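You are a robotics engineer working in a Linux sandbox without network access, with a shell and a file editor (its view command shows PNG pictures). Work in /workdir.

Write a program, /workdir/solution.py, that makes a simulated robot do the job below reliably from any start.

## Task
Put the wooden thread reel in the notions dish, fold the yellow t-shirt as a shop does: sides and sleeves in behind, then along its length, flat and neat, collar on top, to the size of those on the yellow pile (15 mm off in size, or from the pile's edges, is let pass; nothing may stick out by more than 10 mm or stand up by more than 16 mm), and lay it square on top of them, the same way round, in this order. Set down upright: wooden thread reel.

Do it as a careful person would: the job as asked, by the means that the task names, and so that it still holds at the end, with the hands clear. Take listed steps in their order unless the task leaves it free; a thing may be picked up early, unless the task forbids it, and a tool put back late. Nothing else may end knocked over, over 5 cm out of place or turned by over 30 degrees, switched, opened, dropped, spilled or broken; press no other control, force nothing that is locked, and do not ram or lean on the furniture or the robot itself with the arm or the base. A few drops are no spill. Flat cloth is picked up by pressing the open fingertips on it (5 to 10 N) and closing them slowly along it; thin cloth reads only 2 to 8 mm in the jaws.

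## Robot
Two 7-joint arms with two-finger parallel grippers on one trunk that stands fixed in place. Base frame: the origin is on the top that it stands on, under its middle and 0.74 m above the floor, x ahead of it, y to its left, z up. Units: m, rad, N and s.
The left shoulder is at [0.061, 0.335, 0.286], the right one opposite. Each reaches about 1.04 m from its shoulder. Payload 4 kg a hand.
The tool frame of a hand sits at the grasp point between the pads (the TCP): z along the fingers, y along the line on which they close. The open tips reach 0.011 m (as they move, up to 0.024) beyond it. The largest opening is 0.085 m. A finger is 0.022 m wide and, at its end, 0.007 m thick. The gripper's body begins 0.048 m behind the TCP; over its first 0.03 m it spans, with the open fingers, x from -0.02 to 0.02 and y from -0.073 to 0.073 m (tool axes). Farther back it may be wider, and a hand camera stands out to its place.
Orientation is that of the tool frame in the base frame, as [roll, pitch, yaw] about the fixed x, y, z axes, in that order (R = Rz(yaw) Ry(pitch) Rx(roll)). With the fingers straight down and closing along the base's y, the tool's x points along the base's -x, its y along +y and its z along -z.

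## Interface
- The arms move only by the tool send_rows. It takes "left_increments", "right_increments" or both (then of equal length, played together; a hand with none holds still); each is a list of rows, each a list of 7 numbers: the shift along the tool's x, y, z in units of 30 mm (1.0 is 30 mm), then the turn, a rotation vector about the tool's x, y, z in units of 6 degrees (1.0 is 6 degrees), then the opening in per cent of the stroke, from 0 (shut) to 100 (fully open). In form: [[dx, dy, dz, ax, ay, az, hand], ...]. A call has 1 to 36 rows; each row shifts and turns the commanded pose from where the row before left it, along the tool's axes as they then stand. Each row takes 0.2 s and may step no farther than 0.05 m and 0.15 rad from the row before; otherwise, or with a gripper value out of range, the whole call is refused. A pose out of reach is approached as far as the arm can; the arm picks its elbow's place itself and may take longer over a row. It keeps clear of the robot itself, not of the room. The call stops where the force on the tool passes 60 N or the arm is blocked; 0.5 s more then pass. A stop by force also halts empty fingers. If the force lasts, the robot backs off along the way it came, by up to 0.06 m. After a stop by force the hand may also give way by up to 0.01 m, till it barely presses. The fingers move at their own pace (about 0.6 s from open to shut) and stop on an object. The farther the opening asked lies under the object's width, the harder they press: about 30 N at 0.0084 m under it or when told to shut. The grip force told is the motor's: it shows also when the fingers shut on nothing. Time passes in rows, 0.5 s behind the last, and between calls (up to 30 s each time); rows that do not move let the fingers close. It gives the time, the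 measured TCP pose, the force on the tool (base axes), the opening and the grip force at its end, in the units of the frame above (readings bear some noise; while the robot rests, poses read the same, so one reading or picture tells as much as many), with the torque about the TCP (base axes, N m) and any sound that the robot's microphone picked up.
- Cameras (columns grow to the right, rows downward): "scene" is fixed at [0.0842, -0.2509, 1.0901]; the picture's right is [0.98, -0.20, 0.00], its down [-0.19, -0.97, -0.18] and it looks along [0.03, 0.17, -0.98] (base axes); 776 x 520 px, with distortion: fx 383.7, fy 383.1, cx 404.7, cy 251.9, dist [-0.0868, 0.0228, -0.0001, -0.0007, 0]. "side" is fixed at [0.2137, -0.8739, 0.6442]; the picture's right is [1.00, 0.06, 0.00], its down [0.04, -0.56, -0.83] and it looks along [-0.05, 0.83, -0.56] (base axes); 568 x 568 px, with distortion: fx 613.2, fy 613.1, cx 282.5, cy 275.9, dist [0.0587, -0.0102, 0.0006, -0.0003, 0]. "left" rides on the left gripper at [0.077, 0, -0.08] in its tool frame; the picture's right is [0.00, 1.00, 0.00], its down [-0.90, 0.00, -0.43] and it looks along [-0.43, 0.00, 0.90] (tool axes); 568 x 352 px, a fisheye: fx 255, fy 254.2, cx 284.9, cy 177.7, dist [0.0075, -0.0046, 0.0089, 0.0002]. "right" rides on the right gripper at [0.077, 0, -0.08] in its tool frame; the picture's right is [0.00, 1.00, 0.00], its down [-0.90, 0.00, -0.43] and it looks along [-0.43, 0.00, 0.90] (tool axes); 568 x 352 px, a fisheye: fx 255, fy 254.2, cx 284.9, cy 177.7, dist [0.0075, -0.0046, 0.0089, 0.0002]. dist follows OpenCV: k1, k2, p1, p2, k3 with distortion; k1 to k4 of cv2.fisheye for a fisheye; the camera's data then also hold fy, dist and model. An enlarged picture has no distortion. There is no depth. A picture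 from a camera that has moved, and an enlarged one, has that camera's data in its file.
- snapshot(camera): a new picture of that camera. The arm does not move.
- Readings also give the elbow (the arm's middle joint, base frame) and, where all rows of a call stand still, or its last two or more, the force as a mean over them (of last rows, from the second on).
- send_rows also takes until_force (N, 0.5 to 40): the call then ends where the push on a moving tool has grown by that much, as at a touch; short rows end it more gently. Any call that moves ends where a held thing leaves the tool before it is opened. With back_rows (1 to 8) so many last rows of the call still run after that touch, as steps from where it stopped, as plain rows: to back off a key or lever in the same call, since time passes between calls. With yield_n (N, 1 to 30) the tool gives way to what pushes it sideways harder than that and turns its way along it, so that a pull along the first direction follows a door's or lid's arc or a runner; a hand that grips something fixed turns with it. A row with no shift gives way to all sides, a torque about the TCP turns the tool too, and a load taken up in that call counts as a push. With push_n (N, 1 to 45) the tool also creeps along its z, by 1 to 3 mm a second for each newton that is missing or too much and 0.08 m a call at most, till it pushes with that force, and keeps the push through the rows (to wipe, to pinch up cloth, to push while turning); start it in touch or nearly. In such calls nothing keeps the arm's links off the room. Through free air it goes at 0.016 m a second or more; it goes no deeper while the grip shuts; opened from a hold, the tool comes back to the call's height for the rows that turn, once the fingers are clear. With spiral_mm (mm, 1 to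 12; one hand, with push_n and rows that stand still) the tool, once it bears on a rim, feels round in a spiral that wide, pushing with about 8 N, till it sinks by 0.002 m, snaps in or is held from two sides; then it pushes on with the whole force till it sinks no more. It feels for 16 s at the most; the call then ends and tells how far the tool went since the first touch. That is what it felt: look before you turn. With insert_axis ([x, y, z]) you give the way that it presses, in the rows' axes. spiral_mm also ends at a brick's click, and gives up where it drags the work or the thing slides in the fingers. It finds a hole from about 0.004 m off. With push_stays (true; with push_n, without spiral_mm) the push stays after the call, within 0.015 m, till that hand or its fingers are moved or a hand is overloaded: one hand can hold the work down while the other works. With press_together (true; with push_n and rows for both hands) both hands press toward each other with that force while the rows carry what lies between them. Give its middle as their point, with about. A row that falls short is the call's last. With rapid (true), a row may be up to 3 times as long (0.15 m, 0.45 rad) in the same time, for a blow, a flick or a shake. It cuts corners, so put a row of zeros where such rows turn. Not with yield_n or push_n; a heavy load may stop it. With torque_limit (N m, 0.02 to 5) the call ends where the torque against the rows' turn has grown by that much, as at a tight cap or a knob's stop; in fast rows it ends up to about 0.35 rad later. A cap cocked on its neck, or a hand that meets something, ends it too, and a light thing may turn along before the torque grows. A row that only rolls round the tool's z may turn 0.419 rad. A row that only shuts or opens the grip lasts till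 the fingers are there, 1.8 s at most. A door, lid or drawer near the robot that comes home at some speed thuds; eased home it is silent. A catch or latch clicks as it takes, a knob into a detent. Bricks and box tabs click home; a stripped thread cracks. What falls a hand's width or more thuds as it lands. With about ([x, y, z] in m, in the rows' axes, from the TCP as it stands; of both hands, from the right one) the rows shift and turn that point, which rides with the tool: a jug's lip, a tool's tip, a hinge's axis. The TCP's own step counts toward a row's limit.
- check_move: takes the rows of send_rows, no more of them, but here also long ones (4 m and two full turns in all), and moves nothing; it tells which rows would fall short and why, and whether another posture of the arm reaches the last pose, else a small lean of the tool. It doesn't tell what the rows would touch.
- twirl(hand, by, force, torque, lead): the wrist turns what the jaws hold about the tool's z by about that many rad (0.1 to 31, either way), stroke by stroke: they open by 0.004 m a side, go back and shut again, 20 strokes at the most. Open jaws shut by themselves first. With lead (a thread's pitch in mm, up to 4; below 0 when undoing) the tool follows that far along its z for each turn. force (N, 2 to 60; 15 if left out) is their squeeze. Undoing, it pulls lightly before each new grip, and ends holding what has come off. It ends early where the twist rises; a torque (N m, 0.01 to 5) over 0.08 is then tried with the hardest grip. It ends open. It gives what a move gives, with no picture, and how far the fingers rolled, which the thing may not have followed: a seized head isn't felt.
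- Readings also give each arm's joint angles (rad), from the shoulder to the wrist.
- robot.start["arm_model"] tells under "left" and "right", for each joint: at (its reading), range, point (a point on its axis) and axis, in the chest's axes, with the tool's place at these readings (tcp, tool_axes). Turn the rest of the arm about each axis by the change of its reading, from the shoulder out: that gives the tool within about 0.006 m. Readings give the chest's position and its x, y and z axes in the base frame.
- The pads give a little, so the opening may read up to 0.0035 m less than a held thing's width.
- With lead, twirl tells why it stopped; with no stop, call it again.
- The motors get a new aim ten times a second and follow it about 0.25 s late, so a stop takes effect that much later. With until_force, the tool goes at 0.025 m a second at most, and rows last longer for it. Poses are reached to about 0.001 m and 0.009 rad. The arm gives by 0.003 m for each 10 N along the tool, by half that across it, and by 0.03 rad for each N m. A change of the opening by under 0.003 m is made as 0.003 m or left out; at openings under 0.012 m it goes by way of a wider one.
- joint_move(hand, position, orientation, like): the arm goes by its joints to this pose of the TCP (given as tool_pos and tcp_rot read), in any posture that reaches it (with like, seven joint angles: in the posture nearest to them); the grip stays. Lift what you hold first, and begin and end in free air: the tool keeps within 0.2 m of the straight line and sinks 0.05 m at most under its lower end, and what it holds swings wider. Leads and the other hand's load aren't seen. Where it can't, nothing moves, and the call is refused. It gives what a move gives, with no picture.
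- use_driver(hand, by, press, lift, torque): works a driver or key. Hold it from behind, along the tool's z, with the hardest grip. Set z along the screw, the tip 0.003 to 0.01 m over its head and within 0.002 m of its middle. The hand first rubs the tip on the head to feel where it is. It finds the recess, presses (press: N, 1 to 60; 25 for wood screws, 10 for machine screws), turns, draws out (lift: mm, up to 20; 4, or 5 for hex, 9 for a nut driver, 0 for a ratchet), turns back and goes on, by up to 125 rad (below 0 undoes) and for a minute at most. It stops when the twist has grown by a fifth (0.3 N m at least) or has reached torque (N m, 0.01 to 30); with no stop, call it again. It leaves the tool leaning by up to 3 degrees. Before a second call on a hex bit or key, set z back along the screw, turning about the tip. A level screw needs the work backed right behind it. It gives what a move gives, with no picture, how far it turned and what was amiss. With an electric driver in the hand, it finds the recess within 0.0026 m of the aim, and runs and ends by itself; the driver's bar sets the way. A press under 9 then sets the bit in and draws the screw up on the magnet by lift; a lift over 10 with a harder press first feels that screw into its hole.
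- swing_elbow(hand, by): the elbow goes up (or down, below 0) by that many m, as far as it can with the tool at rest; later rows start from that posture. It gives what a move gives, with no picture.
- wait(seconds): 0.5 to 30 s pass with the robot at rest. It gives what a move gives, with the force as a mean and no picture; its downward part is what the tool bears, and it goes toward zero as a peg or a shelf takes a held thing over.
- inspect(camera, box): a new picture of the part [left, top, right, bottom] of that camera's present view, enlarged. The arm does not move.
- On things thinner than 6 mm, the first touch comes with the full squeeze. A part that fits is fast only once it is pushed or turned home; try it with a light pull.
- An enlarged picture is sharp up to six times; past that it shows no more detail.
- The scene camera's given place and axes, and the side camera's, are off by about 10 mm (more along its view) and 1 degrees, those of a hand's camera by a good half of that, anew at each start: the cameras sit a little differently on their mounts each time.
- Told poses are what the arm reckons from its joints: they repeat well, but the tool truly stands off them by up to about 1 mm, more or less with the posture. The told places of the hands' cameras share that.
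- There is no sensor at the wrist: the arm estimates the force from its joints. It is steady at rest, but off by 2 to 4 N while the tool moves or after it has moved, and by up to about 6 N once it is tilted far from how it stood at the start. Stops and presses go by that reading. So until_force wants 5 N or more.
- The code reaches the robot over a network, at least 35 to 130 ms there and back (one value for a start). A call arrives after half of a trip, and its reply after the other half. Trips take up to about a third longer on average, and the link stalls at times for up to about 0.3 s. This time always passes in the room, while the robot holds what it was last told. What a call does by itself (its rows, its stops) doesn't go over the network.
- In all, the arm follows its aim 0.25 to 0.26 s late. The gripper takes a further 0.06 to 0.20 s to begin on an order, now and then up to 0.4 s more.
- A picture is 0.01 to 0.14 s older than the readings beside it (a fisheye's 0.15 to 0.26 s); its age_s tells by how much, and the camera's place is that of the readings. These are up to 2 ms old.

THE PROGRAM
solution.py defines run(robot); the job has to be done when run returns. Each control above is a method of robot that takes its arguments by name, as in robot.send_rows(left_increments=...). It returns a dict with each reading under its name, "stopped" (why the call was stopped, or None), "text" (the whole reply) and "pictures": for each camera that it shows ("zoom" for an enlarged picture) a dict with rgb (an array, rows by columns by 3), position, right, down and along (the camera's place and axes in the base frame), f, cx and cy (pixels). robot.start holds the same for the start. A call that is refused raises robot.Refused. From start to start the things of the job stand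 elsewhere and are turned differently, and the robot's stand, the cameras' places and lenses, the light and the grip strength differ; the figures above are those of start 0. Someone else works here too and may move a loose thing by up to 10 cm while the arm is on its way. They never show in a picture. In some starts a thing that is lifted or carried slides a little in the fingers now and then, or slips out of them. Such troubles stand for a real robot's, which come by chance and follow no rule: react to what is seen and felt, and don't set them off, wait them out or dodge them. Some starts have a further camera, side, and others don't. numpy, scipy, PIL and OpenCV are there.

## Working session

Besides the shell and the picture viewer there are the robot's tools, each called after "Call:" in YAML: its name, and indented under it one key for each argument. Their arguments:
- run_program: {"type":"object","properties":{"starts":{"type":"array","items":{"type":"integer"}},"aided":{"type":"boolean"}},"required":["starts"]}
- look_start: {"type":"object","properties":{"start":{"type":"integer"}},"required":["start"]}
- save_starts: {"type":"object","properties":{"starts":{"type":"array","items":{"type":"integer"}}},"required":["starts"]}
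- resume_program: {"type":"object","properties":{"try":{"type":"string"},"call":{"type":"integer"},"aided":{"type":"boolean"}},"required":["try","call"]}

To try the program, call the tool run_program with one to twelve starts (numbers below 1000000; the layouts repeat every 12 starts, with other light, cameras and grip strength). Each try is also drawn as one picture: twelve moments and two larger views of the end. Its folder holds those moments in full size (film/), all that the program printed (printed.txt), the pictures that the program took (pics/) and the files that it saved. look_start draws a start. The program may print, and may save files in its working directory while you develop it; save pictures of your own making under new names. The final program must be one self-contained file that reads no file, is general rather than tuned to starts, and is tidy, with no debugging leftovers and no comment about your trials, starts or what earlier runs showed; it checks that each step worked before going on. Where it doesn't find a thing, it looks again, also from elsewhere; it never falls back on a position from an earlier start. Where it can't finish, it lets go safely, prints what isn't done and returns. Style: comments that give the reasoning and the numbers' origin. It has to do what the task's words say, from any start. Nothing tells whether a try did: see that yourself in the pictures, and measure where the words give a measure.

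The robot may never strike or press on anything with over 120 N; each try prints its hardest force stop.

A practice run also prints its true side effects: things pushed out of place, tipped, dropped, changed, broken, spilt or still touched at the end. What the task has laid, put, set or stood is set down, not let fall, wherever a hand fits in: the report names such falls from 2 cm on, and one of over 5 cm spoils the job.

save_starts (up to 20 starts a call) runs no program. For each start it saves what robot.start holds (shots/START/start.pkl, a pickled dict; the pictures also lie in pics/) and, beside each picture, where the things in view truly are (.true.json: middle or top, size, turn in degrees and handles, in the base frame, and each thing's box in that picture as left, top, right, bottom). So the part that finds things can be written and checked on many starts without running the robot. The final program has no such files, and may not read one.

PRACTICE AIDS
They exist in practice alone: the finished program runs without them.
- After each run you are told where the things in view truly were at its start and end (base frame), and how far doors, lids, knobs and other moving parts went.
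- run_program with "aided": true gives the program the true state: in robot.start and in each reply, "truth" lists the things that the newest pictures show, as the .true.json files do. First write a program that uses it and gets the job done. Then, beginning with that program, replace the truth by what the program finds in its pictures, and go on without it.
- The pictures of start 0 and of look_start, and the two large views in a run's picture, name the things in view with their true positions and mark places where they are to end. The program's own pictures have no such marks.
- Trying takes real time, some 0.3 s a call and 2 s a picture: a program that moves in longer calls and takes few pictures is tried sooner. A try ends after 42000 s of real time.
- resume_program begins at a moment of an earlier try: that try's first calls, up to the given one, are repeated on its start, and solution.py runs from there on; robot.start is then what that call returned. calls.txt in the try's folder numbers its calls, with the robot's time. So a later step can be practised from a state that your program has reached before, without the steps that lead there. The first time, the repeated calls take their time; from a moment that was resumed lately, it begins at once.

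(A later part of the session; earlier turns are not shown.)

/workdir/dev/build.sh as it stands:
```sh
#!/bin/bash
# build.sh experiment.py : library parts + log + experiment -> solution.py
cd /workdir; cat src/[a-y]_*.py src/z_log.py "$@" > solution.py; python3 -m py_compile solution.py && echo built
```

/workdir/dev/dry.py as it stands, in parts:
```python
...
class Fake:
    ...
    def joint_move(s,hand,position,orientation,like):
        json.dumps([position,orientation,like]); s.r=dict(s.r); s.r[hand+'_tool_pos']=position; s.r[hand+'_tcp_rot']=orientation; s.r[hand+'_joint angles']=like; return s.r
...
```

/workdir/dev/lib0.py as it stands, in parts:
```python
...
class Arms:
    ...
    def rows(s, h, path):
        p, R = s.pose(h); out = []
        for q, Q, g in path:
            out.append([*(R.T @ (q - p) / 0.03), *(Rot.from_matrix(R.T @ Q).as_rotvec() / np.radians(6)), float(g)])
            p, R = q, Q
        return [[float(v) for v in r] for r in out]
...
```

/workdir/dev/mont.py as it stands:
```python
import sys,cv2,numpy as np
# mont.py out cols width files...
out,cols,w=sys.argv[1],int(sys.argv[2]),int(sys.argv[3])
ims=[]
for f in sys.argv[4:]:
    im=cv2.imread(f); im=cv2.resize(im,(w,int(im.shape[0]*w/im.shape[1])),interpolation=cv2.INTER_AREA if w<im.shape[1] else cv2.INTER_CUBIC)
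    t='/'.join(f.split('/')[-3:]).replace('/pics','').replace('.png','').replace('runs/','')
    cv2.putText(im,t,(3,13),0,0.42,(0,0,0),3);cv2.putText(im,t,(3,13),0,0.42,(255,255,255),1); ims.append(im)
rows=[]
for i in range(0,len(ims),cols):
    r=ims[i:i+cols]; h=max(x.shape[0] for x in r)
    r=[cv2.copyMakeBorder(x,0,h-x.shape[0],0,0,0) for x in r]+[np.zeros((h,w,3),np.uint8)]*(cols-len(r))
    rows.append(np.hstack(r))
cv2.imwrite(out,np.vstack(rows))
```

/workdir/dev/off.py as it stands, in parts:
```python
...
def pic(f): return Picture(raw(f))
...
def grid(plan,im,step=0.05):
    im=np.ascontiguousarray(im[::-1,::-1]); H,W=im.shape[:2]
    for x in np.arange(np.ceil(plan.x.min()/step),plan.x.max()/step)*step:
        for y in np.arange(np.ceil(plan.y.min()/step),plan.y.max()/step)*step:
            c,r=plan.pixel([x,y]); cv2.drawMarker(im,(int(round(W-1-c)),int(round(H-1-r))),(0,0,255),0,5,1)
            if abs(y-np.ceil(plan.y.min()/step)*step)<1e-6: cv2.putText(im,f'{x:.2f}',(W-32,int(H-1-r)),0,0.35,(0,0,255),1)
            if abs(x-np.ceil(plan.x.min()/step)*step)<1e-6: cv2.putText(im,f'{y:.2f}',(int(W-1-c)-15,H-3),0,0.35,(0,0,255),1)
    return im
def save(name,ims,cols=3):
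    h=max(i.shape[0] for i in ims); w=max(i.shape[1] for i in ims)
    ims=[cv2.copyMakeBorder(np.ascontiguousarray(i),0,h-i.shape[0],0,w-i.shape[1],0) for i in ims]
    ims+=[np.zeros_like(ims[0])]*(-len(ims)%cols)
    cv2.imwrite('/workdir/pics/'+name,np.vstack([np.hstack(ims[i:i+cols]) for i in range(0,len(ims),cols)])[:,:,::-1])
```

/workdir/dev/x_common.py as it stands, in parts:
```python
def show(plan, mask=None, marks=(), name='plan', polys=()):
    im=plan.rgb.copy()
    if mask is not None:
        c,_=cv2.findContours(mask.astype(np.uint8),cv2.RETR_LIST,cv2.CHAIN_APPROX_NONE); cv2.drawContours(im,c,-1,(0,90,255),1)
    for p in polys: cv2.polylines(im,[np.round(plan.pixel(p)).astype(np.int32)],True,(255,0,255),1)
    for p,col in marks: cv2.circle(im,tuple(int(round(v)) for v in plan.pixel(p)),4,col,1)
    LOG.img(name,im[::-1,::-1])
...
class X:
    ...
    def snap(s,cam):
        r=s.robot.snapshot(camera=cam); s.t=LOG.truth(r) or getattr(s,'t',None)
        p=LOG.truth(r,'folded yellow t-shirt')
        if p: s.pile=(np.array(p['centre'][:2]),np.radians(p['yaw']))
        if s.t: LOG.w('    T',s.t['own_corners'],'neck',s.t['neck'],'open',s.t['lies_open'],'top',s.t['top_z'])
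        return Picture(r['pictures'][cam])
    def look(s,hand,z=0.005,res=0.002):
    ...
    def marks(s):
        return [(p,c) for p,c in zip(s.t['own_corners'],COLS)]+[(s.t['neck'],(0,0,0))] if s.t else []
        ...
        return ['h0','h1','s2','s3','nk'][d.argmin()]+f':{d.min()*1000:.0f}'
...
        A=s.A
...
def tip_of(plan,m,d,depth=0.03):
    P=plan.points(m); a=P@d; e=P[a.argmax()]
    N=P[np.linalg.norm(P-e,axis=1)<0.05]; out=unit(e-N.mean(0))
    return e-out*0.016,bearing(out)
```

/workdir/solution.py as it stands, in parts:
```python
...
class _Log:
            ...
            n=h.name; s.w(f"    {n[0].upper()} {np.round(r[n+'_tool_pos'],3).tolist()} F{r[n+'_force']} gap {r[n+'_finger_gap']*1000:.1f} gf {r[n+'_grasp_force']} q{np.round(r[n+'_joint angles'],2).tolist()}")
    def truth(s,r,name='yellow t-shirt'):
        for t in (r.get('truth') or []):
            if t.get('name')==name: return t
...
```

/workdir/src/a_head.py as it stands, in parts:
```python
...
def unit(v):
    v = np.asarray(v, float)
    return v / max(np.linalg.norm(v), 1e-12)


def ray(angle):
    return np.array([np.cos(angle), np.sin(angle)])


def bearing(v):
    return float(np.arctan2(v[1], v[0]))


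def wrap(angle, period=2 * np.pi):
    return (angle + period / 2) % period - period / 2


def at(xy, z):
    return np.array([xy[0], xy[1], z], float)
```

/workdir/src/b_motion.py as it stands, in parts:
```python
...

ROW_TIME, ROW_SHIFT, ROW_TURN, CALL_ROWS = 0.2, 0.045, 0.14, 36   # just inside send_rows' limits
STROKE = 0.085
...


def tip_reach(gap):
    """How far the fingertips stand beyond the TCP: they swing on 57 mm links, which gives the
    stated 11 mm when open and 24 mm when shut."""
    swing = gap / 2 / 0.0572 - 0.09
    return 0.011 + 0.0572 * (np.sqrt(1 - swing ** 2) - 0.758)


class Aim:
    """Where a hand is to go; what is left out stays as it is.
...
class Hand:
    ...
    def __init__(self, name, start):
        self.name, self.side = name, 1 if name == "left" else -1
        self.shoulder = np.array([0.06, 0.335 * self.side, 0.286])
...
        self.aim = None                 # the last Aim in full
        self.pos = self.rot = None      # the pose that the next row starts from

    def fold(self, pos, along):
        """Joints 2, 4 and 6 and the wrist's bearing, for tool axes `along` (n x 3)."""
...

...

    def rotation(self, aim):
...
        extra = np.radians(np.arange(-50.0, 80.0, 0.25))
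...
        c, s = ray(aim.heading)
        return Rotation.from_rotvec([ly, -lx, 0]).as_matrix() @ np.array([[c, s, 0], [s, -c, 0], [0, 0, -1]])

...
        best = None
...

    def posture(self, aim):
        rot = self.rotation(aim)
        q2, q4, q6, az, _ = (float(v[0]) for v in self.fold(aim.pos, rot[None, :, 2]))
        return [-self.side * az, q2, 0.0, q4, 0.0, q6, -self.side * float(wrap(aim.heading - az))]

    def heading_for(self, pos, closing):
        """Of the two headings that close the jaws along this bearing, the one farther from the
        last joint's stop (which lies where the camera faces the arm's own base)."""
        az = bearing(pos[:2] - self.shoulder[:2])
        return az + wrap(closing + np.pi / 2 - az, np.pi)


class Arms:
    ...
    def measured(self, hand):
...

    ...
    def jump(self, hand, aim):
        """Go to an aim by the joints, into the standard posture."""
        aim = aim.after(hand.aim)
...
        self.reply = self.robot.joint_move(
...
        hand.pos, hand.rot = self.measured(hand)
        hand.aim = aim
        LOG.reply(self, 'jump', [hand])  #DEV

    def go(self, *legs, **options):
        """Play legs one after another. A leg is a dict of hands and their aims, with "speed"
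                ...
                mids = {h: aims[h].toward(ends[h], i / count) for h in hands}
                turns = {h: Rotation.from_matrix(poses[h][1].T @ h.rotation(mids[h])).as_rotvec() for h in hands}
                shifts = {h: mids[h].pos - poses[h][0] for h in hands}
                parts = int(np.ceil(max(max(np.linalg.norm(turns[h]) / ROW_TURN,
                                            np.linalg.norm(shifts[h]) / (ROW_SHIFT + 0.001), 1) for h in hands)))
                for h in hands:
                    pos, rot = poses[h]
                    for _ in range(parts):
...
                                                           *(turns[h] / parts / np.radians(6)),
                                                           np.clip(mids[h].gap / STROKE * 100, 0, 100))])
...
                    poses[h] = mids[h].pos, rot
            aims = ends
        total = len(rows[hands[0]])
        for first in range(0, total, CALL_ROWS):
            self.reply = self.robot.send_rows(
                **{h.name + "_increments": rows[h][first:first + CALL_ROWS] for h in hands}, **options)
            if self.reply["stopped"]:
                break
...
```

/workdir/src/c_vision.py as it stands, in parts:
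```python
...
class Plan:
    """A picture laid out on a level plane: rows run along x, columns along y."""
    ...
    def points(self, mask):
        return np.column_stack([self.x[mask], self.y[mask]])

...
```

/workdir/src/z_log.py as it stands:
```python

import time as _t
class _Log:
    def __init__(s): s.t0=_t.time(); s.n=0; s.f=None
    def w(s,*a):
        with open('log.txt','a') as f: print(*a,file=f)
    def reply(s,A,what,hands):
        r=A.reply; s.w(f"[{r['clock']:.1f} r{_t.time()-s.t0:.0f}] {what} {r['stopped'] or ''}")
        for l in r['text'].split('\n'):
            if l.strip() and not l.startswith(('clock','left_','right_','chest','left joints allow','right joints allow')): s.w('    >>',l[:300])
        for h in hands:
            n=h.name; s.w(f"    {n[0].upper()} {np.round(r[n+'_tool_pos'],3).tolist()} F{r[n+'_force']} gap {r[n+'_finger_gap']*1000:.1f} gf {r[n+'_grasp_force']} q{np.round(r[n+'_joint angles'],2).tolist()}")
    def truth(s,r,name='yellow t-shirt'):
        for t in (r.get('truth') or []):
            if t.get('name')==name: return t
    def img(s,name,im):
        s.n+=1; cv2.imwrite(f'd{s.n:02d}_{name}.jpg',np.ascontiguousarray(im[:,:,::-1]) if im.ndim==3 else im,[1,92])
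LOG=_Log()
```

View /workdir/pics/a.png

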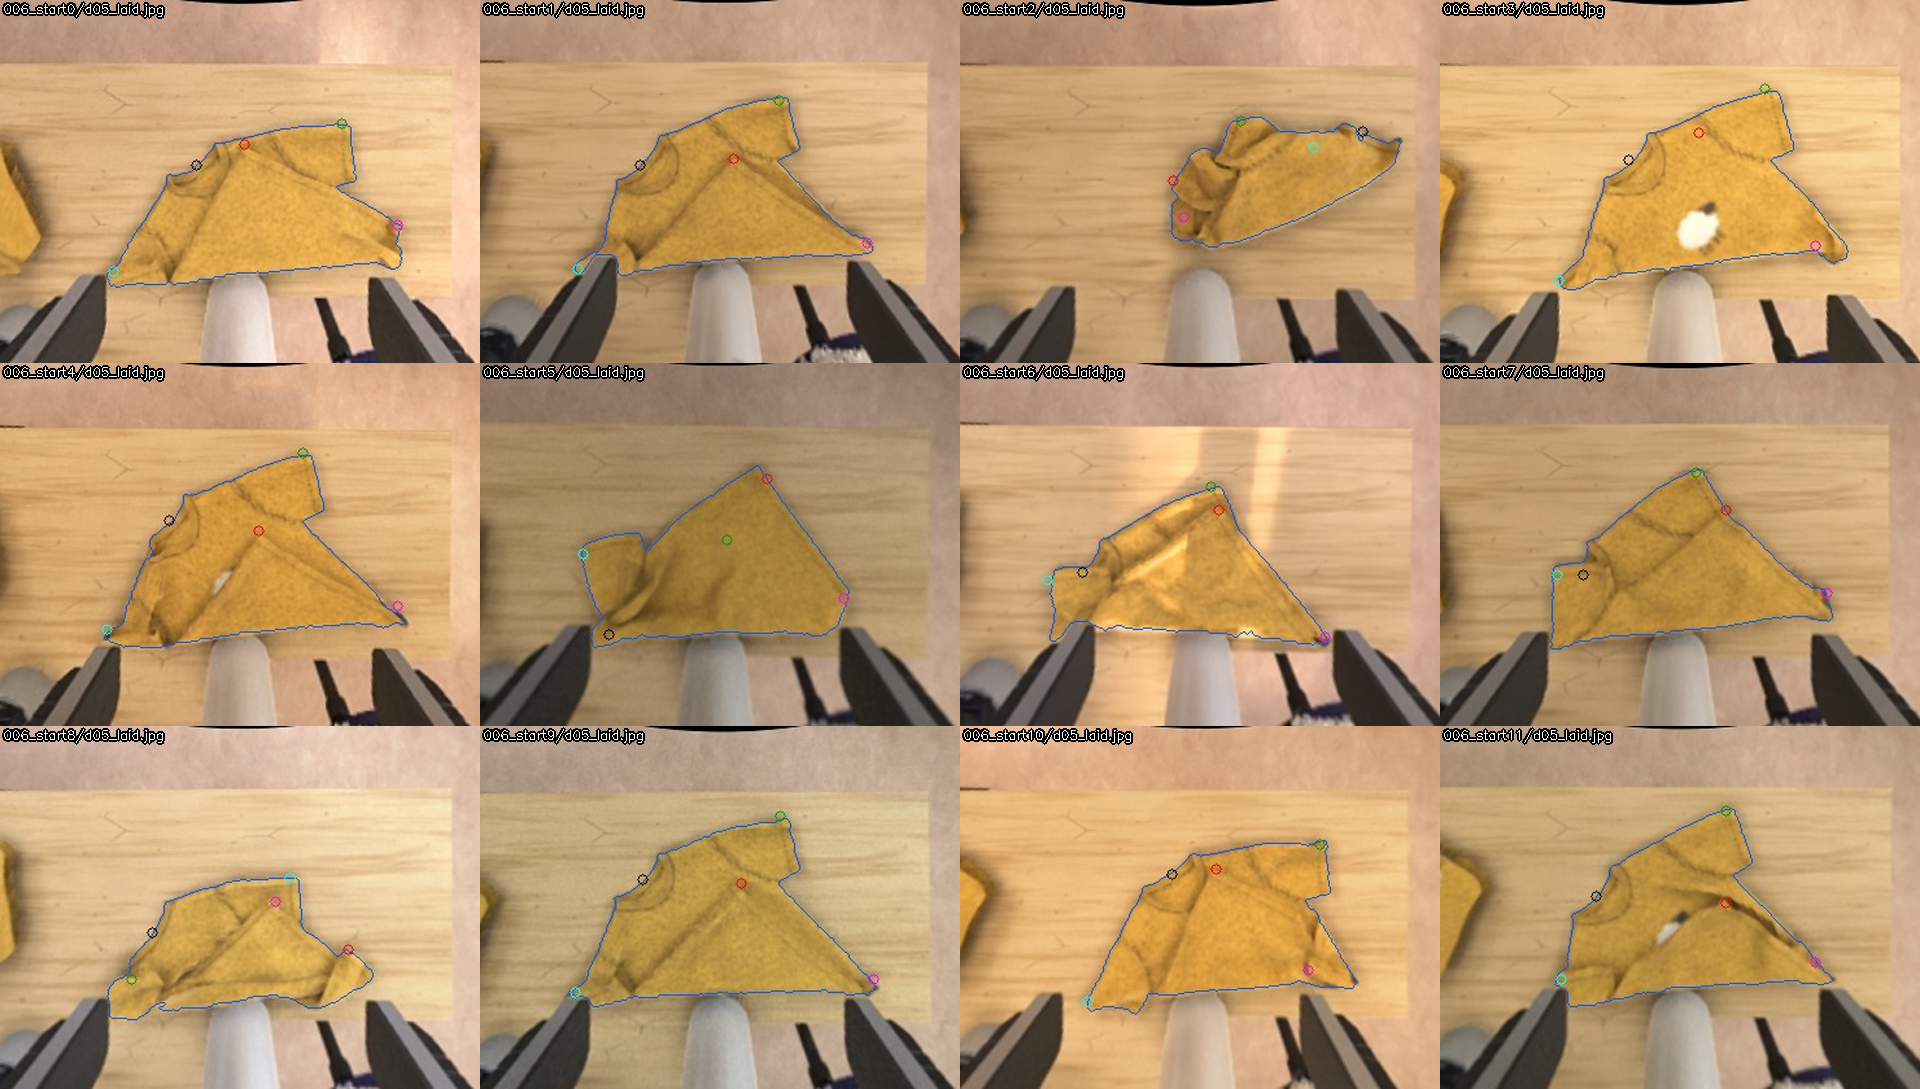

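View /workdir/start0/pics/000_scene.png

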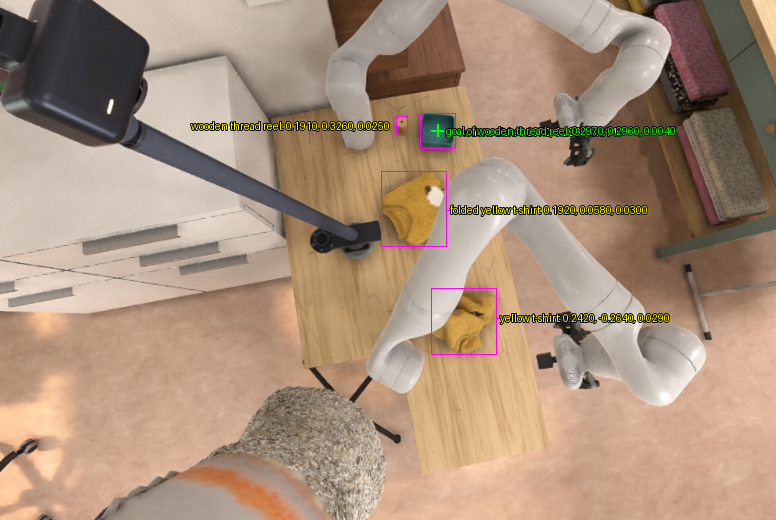

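```bash
cd /workdir; cat dev/dry.py; python3 - <<'E'
import re
s=open('src/b_motion.py').read()
s=s.replace('''STROKE = 0.085

''','''STROKE = 0.085
TIPS = 0.0235       # the shut fingertips stand this far beyond the TCP; aims are for that point

''',1)
s=s.replace('self.upper, self.fore, self.wrist = 0.421, 0.314, 0.309','self.upper, self.fore, self.wrist = 0.421, 0.314, 0.309 + TIPS')
old=s[s.index('    def rotation(self, aim):'):s.index('    def posture(self, aim):')]
new='''    def strain(self, pos, leans):
        """How far (m) each lean leaves the arm outside its range: the elbow (2.53 rad at most) needs
        the wrist 0.26 m off, the arm ends at 0.735 m, and the wrist bends by 2.04 rad at most."""
        angle = np.linalg.norm(leans, axis=1)
        along = np.column_stack([leans * np.sinc(angle / np.pi)[:, None], -np.cos(angle)])
        _, _, q6, _, span = self.fold(pos, along)
        return np.maximum.reduce([0.26 - span, span - 0.715, (q6 - 1.92) * 0.3, 0 * span])

    def rotation(self, aim):
        """The tool's axes for an aim, leaning toward or from the shoulder no more than it has to."""
        extra = np.radians(np.arange(-50.0, 80.0, 0.25))
        leans = aim.lean + extra[:, None] * unit((aim.pos - self.shoulder)[:2])
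        lx, ly = leans[np.argmin(self.strain(aim.pos, leans) * 1e3 + np.abs(extra))]
        c, s = ray(aim.heading)
        return Rotation.from_rotvec([ly, -lx, 0]).as_matrix() @ np.array([[c, s, 0], [s, -c, 0], [0, 0, -1]])

    def level_grip(self, pos, closing, turn=0.0):
        """An aim whose jaws close level, as nearly along the bearing `closing` as the reach lets
        them, so that both fingertips bear. `turn` is how far the hand is to turn afterwards."""
        angles = np.radians(np.arange(-40.0, 40.5, 1.0))
        best = None
        for swerve in np.radians(np.arange(-90, 90, 5)):
            leans = angles[:, None] * ray(closing + swerve + np.pi / 2)
            cost = self.strain(pos, leans) * 1e3 + np.abs(angles) + abs(swerve)
            if best is None or cost.min() < best[0]:
                best = cost.min(), closing + swerve, leans[cost.argmin()]
        return Aim(pos, self.heading_for(pos, best[1] + turn / 2) - turn / 2, None, best[2])

'''
s=s.replace(old,new)
s=s.replace('''        return (np.array(self.reply[hand.name + "_tool_pos"], float),
                Rotation.from_euler("xyz", self.reply[hand.name + "_tcp_rot"]).as_matrix())''','''        """Where the fingertips are, and the tool's axes."""
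        rot = Rotation.from_euler("xyz", self.reply[hand.name + "_tcp_rot"]).as_matrix()
        return np.array(self.reply[hand.name + "_tool_pos"], float) + TIPS * rot[:, 2], rot''')
s=s.replace('''        self.reply = self.robot.joint_move(
            hand=hand.name, position=[float(v) for v in aim.pos], like=hand.posture(aim),
            orientation=[float(v) for v in Rotation.from_matrix(hand.rotation(aim)).as_euler("xyz")])''','''        rot = hand.rotation(aim)
        self.reply = self.robot.joint_move(
            hand=hand.name, position=[float(v) for v in aim.pos - TIPS * rot[:, 2]], like=hand.posture(aim),
            orientation=[float(v) for v in Rotation.from_matrix(rot).as_euler("xyz")])''')
s=s.replace('''ROW_TIME, ROW_SHIFT, ROW_TURN, CALL_ROWS = 0.2, 0.048, 0.14, 36''','''ROW_TIME, ROW_SHIFT, ROW_TURN, CALL_ROWS = 0.2, 0.045, 0.14, 36''')
s=s.replace('''                        rows[h].append([float(v) for v in (*(rot.T @ shifts[h] / parts / 0.03),
                                                           *(turns[h] / parts / np.radians(6)),
                                                           np.clip(mids[h].gap / STROKE * 100, 0, 100))])
                        rot = rot @ Rotation.from_rotvec(turns[h] / parts).as_matrix()''','''                        turned = rot @ Rotation.from_rotvec(turns[h] / parts).as_matrix()
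                        shift = shifts[h] / parts - TIPS * (turned[:, 2] - rot[:, 2])
                        rows[h].append([float(v) for v in (*(rot.T @ shift / 0.03),
                                                           *(turns[h] / parts / np.radians(6)),
                                                           np.clip(mids[h].gap / STROKE * 100, 0, 100))])
                        rot = turned''')
open('src/b_motion.py','w').write(s)
s=open('dev/x_common.py').read()
old=s[s.index('    def pinch(s,grips'):s.index('def tip_of')]
new='''    def pinch(s,aims,gap=0.045,push=7,over=0.09,z=0.0):
        A=s.A
        def low(a,dz):
            lam=np.linalg.norm(a.lean); return at(a.pos,z+dz+(tip_reach(gap)-TIPS)*np.cos(lam)+0.011*np.sin(lam))
        A.go({h:Aim(at(a.pos,z+over),a.heading,gap,a.lean) for h,a in aims.items()},
             {h:Aim(low(a,0.02)) for h,a in aims.items()},
             {**{h:Aim(low(a,0.002)) for h,a in aims.items()},'speed':0.05})
        A.go({**{h:Aim(h.aim.pos+[0.0002,0,0]) for h in aims},'time':0.4},{**{h:Aim(h.aim.pos+[-0.0004,0,0],gap=0) for h in aims},'time':1.0},{**{h:Aim(h.aim.pos+[0.0002,0,0]) for h in aims},'time':0.4},push_n=push)
    def park(s):
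        s.A.go({h:Aim(at(h.aim.pos,max(0.12,h.aim.pos[2]))) for h in (s.L,s.R)},{s.L:Aim((0.40,0.12,0.26),0.0,None,(0,0)),s.R:Aim((0.30,-0.31,0.34),0.0,STROKE,(0,0))})
def corner_near(plan,m,p,r=0.035):
    P=plan.points(m); p=np.array(p[:2]); out=unit(p-P[np.linalg.norm(P-p,axis=1)<0.07].mean(0))
    N=P[np.linalg.norm(P-p,axis=1)<r]; e=N[(N@out).argmax()]
    out=unit(e-P[np.linalg.norm(P-e,axis=1)<0.04].mean(0))
    return e,out
'''
s=s.replace(old,new)
open('dev/x_common.py','w').write(s)
E
cat > dev/e5.py <<'E'

def run(robot):
    x=X(robot); A,L,R=x.A,x.L,x.R
    plan,m=x.look(R); T=x.t['own_corners']
    es,os_=corner_near(plan,m,T[2]); eh,oh=corner_near(plan,m,T[1])
    gs,gh=es-0.02*os_,eh-0.02*oh
    show(plan,m,[(gs,(255,255,255)),(gh,(255,255,255))],'side')
    turn=wrap(np.radians(107)-bearing(gs-gh))
    aL,aR=L.level_grip(at(gs,0),bearing(os_),turn),R.level_grip(at(gh,0),bearing(oh),turn)
    A.go({R:Aim(at(gh,0.15),aR.heading,0.045,aR.lean),L:Aim((0.42,-0.1,0.2))})
    x.pinch({L:aL,R:aR}); d=np.linalg.norm(gs-gh); LOG.w('span',d)
    dy=0.275; yl=-0.175
    A.go({L:Aim(at(gs,0.08)),R:Aim(at(gh,0.06))},
         {L:Aim((0.45,-0.27,0.28),aL.heading+turn/2,None,(0,0)),R:Aim((0.33,-0.52,0.20),aR.heading+turn/2,None,(0,0))},
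         {L:Aim((0.49,yl,0.36),aL.heading+turn),R:Aim((0.49,yl-dy,0.27),aR.heading+turn)})
    x.snap('side'); x.snap('left')
    A.go({L:Aim((0.47,yl,0.16)),R:Aim((0.47,yl-dy,0.07))},
         {L:Aim((0.07,yl,0.03),lean=(-0.3,0)),R:Aim((0.16,yl-dy,0.025)),'speed':0.2})
    A.go({L:Aim((0.06,yl,0.015),gap=0.04),R:Aim((0.15,yl-dy,0.015),gap=0.04),'time':0.6},{L:Aim((0.04,yl,0.04)),R:Aim((0.13,yl-dy,0.04))})
    x.park()
    plan,m=x.look(R); show(plan,m,x.marks(),'laid'); x.snap('scene'); x.snap('side')
    print(x.t)
E
dev/build.sh dev/x_common.py dev/e5.py
```

```text
"""Dry run of solution.py against a fake robot: ideal motion, fixed pictures. Catches coding errors and row limits."""
import sys,pickle,numpy as np,os,importlib.util,json,tempfile
sys.path.insert(0,'/workdir/dev')
from cam import load
from scipy.spatial.transform import Rotation as Rot
class Fake:
    class Refused(Exception): pass
    def __init__(s,start=0,pic='/workdir/runs/004_start0/pics/006_left'):
        s.start=pickle.load(open(f'/workdir/shots/{start}/start.pkl','rb')); s.r=dict(s.start); s.pic=load(pic)
        s.start['truth']=s.r['truth']=json.load(open(f'/workdir/shots/{start}/pics/000_scene.true.json'))['things']
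    def send_rows(s,left_increments=None,right_increments=None,**k):
        s.r=dict(s.r)
        for h,rows in (('left',left_increments),('right',right_increments)):
            if not rows: continue
            json.dumps(rows); assert len(rows)<=36
            p=np.array(s.r[h+'_tool_pos']); R=Rot.from_euler('xyz',s.r[h+'_tcp_rot'])
            for r in rows:
                r=np.array(r); assert np.linalg.norm(r[:3])*0.03<=(0.15 if k.get('rapid') else 0.05) and np.linalg.norm(r[3:6])*np.radians(6)<=0.15 and 0<=r[6]<=100,r
                p=p+R.apply(r[:3]*0.03); R=R*Rot.from_rotvec(r[3:6]*np.radians(6))
            s.r[h+'_tool_pos']=p.tolist(); s.r[h+'_tcp_rot']=R.as_euler('xyz').tolist(); s.r[h+'_finger_gap']=max(r[6]*0.00085,0.004); n=len(rows)
        s.r['clock']+=n*0.2+0.6; return s.r
    def joint_move(s,hand,position,orientation,like):
        json.dumps([position,orientation,like]); s.r=dict(s.r); s.r[hand+'_tool_pos']=position; s.r[hand+'_tcp_rot']=orientation; s.r[hand+'_joint angles']=like; return s.r
    def snapshot(s,camera): return {**s.r,'pictures':{camera:s.pic}}
    def inspect(s,camera,box): return {**s.r,'pictures':{'zoom':s.pic}}
    def wait(s,seconds): return s.r
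if __name__=='__main__':
    spec=importlib.util.spec_from_file_location('sol','/workdir/solution.py'); m=importlib.util.module_from_spec(spec); spec.loader.exec_module(m)
    os.chdir(tempfile.mkdtemp()); m.run(Fake(*([0,sys.argv[1]] if len(sys.argv)>1 else []))); os.system("grep '^\\[' log.txt | cut -c1-80")
built
```

```bash
cd /workdir; cat > dev/dryr.py <<'E'
"""Dry run from the end state of a try: dryr.py RUN"""
import sys,re,glob,os,tempfile,importlib.util,numpy as np
sys.path.insert(0,'/workdir/dev'); from dry import *
run=sys.argv[1]; st=int(run.split('start')[1])%12
f=Fake(st,sorted(glob.glob(f'/workdir/runs/{run}/pics/*_right.png'))[-1][:-4])
log=open(f'/workdir/runs/{run}/log.txt').read().split('\n')
T=[l for l in log if l.startswith('    T ')]
if T:
    m=re.match(r'\s+T (\[\[.*\]\]) neck (\[.*?\])',T[-1])
    for t in f.r['truth']:
        if t['name']=='yellow t-shirt': t['own_corners']=eval(m[1]); t['neck']=eval(m[2])
for h,c in (('left','L'),('right','R')):
    l=[l for l in log if l.startswith(f'    {c} [')][-1]
    f.r[h+'_tool_pos']=f.start[h+'_tool_pos']=eval(l[6:l.index(']')+1]); f.r[h+'_tcp_rot']=f.start[h+'_tcp_rot']=[np.pi,0,0]
spec=importlib.util.spec_from_file_location('sol','/workdir/solution.py'); m=importlib.util.module_from_spec(spec); spec.loader.exec_module(m)
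os.chdir('/tmp'); os.system('rm -rf /tmp/dry; mkdir /tmp/dry'); os.chdir('/tmp/dry'); m.run(f); os.system("cut -c1-70 log.txt | grep -v '^    T'")
E
python3 dev/dryr.py 006_start9 | cut -c1-200; tail -8 runs/006_start9/log.txt | cut -c1-200
```

```text
[7.0 r0] go 32 rows {} arrived=True 
    L [0.42, -0.1, 0.224] F[0.0, 0.0, 0.0] gap 85.0 gf 0.1 q[0.36, 0.6
    R [0.123, -0.554, 0.173] F[0.0, 0.0, 0.0] gap 45.0 gf 0.0 q[0.8, 0
[11.6 r0] go 20 rows {} arrived=True 
    L [0.364, -0.413, 0.027] F[0.0, 0.0, 0.0] gap 45.0 gf 0.1 q[0.36, 
    R [0.123, -0.554, 0.026] F[0.0, 0.0, 0.0] gap 45.0 gf 0.0 q[0.8, 0
[14.0 r0] go 9 rows {'push_n': 7} arrived=True 
    L [0.364, -0.413, 0.027] F[0.0, 0.0, 0.0] gap 4.0 gf 0.1 q[0.36, 0
    R [0.123, -0.554, 0.026] F[0.0, 0.0, 0.0] gap 4.0 gf 0.0 q[0.8, 0.
span 0.2719111797217582
[17.2 r0] go 13 rows {} arrived=True 
    L [0.487, -0.171, 0.383] F[0.0, 0.0, 0.0] gap 4.0 gf 0.1 q[0.36, 0
    R [0.49, -0.45, 0.294] F[0.0, 0.0, 0.0] gap 4.0 gf 0.0 q[0.8, 0.43
[21.0 r0] go 16 rows {} arrived=True 
    L [0.077, -0.175, 0.052] F[0.0, 0.0, 0.0] gap 4.0 gf 0.1 q[0.36, 0
    R [0.165, -0.455, 0.047] F[0.0, 0.0, 0.0] gap 4.0 gf 0.0 q[0.8, 0.
[22.4 r0] go 4 rows {} arrived=True 
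    L [0.047, -0.175, 0.062] F[0.0, 0.0, 0.0] gap 40.0 gf 0.1 q[0.36, 
    R [0.134, -0.457, 0.062] F[0.0, 0.0, 0.0] gap 40.0 gf 0.0 q[0.8, 0
[27.8 r0] go 24 rows {} arrived=True 
    L [0.4, 0.12, 0.284] F[0.0, 0.0, 0.0] gap 40.0 gf 0.1 q[0.36, 0.64
    R [0.3, -0.31, 0.364] F[0.0, 0.0, 0.0] gap 85.0 gf 0.0 q[0.8, 0.43
{'name': 'yellow t-shirt', 'centre': [0.271, -0.165, 0.029], 'corners': [[0.18, -0.164, 0.017], [0.291, -0.264, 0.003], [0.389, -0.16, 0.005], [0.259, -0.081, 0.009]], 'top_z': 0.093, 'own_corners': [
[91.6 r879] go 14 rows {} arrived=True 
    L [0.112, -0.114, 0.05] F[-0.1, -0.8, -0.5] gap 3.2 gf 41.2 q[1.23, 0.71, -0.34, 1.83, 0.36, 0.66, -0.21]
    R [0.151, -0.578, 0.051] F[-0.4, 1.1, -0.2] gap 2.9 gf 25.4 q[-0.63, 0.54, 0.79, 2.46, -0.95, 0.46, 0.67]
[97.8 r896] go 23 rows {} arrived=True 
    L [0.421, 0.1, 0.28] F[-1.5, 0.4, 0.1] gap 39.6 gf 0.0 q[0.58, 0.31, 0.02, 1.57, -0.01, 1.26, -0.56]
    R [0.331, -0.33, 0.329] F[0.4, -0.5, -0.4] gap 85.2 gf 0.0 q[0.81, -0.14, 0.71, 1.88, 0.1, 1.37, -0.13]
    T [[0.275, -0.363, 0.014], [0.128, -0.568, 0.016], [0.379, -0.424, 0.014], [0.107, -0.107, 0.012]] neck [0.283, -0.213, 0.002] open 0.64 top 0.025
    T [[0.275, -0.363, 0.014], [0.128, -0.568, 0.016], [0.379, -0.424, 0.014], [0.107, -0.107, 0.012]] neck [0.283, -0.213, 0.002] open 0.64 top 0.025
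```

Call:
resume_program:
  try: "006_start9"
  call: 34
  aided: true

```text
start 9: the program ran to its end; ended at 131 s after 13 calls; force stops 0; side effects: sheep shirt is still touched; picture: runs/007_start9/film.png
truly, at the start (base frame, m): wooden thread reel middle [0.174, 0.385, 0.025], turned 64.0 degrees; notions dish top [0.284, 0.309, 0.004], turned 98.0 degrees; yellow t-shirt middle [0.271, -0.165, 0.029], its own corners (two of the hem, then the upper outer ends) [[0.334, -0.159, 0.002], [0.297, -0.215, 0.002], [0.254, -0.25, 0.004], [0.255, -0.133, 0.001]], the middle of its top edge [0.246, -0.222, 0.027], 21% lying open; folded yellow t-shirt middle [0.214, 0.108, 0.03], turned 67.0 degrees; folded yellow t-shirt middle [0.227, 0.113, 0.01], turned 64.0 degrees
truly, at the end (base frame, m): wooden thread reel middle [0.174, 0.385, 0.025], turned 64.0 degrees; notions dish top [0.284, 0.309, 0.004], turned 98.0 degrees; yellow t-shirt middle [0.233, -0.278, 0.004], its own corners (two of the hem, then the upper outer ends) [[0.341, -0.477, 0.013], [0.109, -0.47, 0.01], [0.053, -0.171, 0.029], [0.441, -0.194, -0.028]], the middle of its top edge [0.236, -0.112, 0.002], 86% lying open; folded yellow t-shirt middle [0.214, 0.108, 0.03], turned 67.0 degrees; folded yellow t-shirt middle [0.227, 0.113, 0.01], turned 64.0 degrees; notions dish middle [0.284, 0.309, 0.014], turned 98.0 degrees
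truly, parts that move: dress form torso turns from 0 (shut) to 360 (open) degrees: -0 at the start, -0 to -0 on the way, -0 at the end
{'name': 'yellow t-shirt', 'centre': [0.233, -0.278, 0.004], 'corners': [[0.042, -0.17, 0.026], [0.109, -0.47, 0.01], [0.344, -0.477, 0.002], [0.428, -0.171, -0.002]], 'top_z': 0.034, 'own_corners': [[0.341, -0.477, 0.013], [0.109, -0.47, 0.01], [0.053, -0.171, 0.029], [0.441, -0.194, -0.028]], 'lies_open': 0.86, 'neck': [0.236, -0.112, 0.002]}
```

```bash
cd /workdir; ls runs | tail -3
```

```text
006_start8
006_start9
007_start9
```

```bash
cd /workdir; ls runs/007_start9 runs/007_start9/pics; cut -c1-170 runs/007_start9/log.txt; python3 dev/mont.py pics/a.png 3 620 runs/007_start9/d*.jpg $(ls runs/007_start9/pics/*_side.png | tail -2) $(ls runs/007_start9/pics/*_left.png | tail -1) $(ls runs/007_start9/pics/*_scene.png | tail -1)
```

```text
runs/007_start9:
calls.txt
d01_side.jpg
d02_laid.jpg
film
film.png
log.txt
pics
printed.txt
solution.py

runs/007_start9/pics:
048_scene.json
048_scene.png
049_right.json
049_right.png
056_side.json
056_side.png
057_left.json
057_left.png
063_right.json
063_right.png
064_scene.json
064_scene.png
065_side.json
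065_side.png
    T [[0.275, -0.363, 0.014], [0.128, -0.568, 0.016], [0.379, -0.424, 0.014], [0.107, -0.107, 0.012]] neck [0.283, -0.213, 0.002] open 0.64 top 0.025
[105.7 r488] go 32 rows {} arrived=True 
    L [0.422, -0.098, 0.222] F[-1.9, 0.8, 0.9] gap 39.6 gf 0.1 q[0.86, 0.66, -0.01, 1.19, 0.01, 1.29, -0.87]
    R [0.124, -0.553, 0.172] F[0.4, 0.1, -0.2] gap 45.1 gf 0.1 q[-0.12, 0.16, 1.15, 2.3, -0.0, 0.86, -2.1]
[110.3 r494] go 20 rows {} arrived=True 
    L [0.365, -0.413, 0.027] F[-2.0, -0.4, -0.2] gap 45.6 gf 0.1 q[0.89, 1.39, -0.6, 0.52, 0.13, 1.01, 1.06]
    R [0.125, -0.552, 0.026] F[0.5, -0.3, 7.2] gap 45.6 gf 1.4 q[-0.7, 0.61, 0.56, 2.47, -0.63, 0.3, -1.55]
[113.8 r518] go 9 rows {'push_n': 7} arrived=True 
    L [0.362, -0.419, 0.028] F[-4.2, 0.1, 9.0] gap 2.9 gf 24.5 q[0.9, 1.4, -0.6, 0.48, 0.13, 1.02, 1.07]
    R [0.126, -0.552, 0.029] F[-1.5, -0.6, 5.6] gap 3.2 gf 40.6 q[-0.66, 0.61, 0.6, 2.47, -0.62, 0.31, -1.58]
span 0.27135187409429995
[117.7 r548] go 13 rows {} arrived=True 
    L [0.486, -0.172, 0.378] F[-1.4, 0.0, -1.9] gap 2.4 gf 40.8 q[0.82, 0.77, -0.19, 0.52, 0.16, 1.65, -0.24]
    R [0.488, -0.451, 0.296] F[-0.9, 2.0, -0.1] gap 3.2 gf 40.2 q[0.14, 0.36, 0.61, 1.5, -0.22, 1.34, -1.52]
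    T [[0.452, -0.472, 0.064], [0.489, -0.451, 0.285], [0.487, -0.173, 0.362], [0.464, -0.209, -0.065]] neck [0.454, -0.122, 0.151] open 0.16 top 0.369
    T [[0.458, -0.473, 0.064], [0.489, -0.451, 0.285], [0.487, -0.173, 0.362], [0.462, -0.21, -0.065]] neck [0.454, -0.123, 0.151] open 0.16 top 0.369
[122.4 r589] go 16 rows {} arrived=True 
    L [0.075, -0.176, 0.054] F[-0.5, -2.3, 0.7] gap 2.4 gf 40.8 q[1.14, 0.84, -0.36, 1.58, -0.05, 0.81, -0.7]
    R [0.166, -0.456, 0.048] F[-0.8, 1.7, 0.4] gap 3.2 gf 40.5 q[-0.55, 0.54, 0.43, 2.47, -0.36, 0.53, -0.69]
[124.5 r600] go 4 rows {} arrived=True 
    L [0.048, -0.174, 0.062] F[-1.6, -1.8, 0.2] gap 40.0 gf 0.1 q[1.19, 0.82, -0.36, 1.6, -0.06, 0.79, -0.73]
    R [0.135, -0.458, 0.063] F[-0.1, 0.9, 0.2] gap 40.4 gf 0.0 q[-0.68, 0.5, 0.46, 2.47, -0.3, 0.6, -0.58]
[130.7 r625] go 24 rows {} arrived=True 
    L [0.402, 0.119, 0.281] F[-1.0, -1.3, -1.3] gap 40.0 gf 0.2 q[0.52, 0.25, -0.03, 1.65, 0.0, 1.24, -0.55]
    R [0.3, -0.309, 0.364] F[0.7, -0.3, -1.3] gap 85.2 gf 0.1 q[0.19, -0.17, 0.08, 1.83, 0.02, 1.49, -0.11]
    T [[0.341, -0.477, 0.013], [0.109, -0.47, 0.01], [0.053, -0.171, 0.029], [0.441, -0.194, -0.028]] neck [0.236, -0.112, 0.002] open 0.86 top 0.034
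    T [[0.341, -0.477, 0.013], [0.109, -0.47, 0.01], [0.053, -0.171, 0.029], [0.441, -0.194, -0.028]] neck [0.236, -0.112, 0.002] open 0.86 top 0.034
    T [[0.341, -0.477, 0.013], [0.109, -0.47, 0.01], [0.053, -0.171, 0.029], [0.441, -0.194, -0.028]] neck [0.236, -0.112, 0.002] open 0.86 top 0.034
```

View /workdir/pics/a.png

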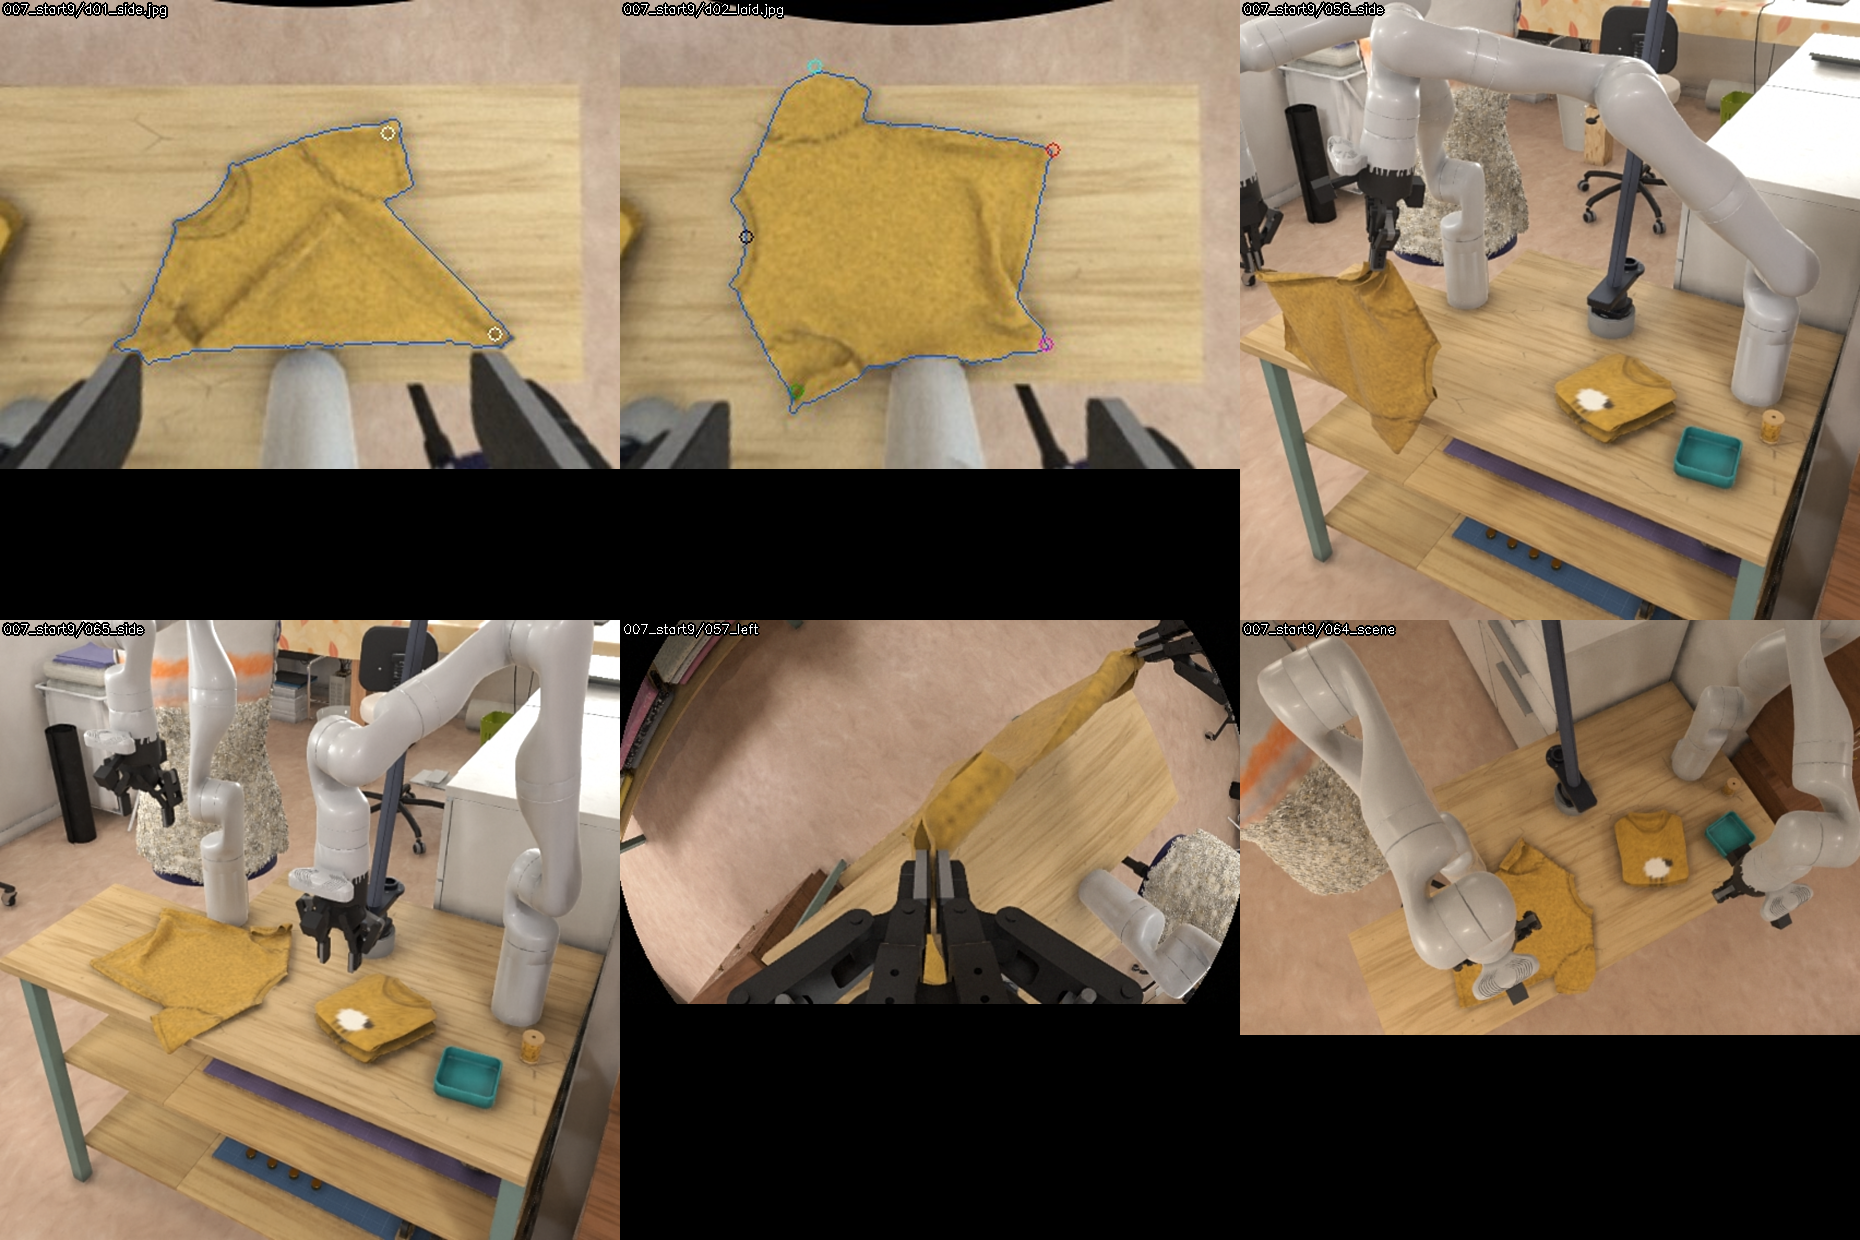

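```bash
cd /workdir; cat > /tmp/t.py <<'E'
exec(open('/workdir/dev/off.py').read())
p=pic('/workdir/runs/007_start9/pics/063_right.png')
pl=Plan(p,(0.0,-0.55),(0.48,-0.05),0.004,0.0005)
save('a.png',[grid(pl,pl.rgb)],1)
E
python3 /tmp/t.py; python3 - <<'E'
import cv2
im=cv2.imread('/workdir/runs/007_start9/pics/065_side.png'); cv2.imwrite('/workdir/pics/b.png',cv2.resize(im[240:480,60:430],None,fx=3.5,fy=3.5,interpolation=cv2.INTER_CUBIC))
E
```

```text
(no output)
```

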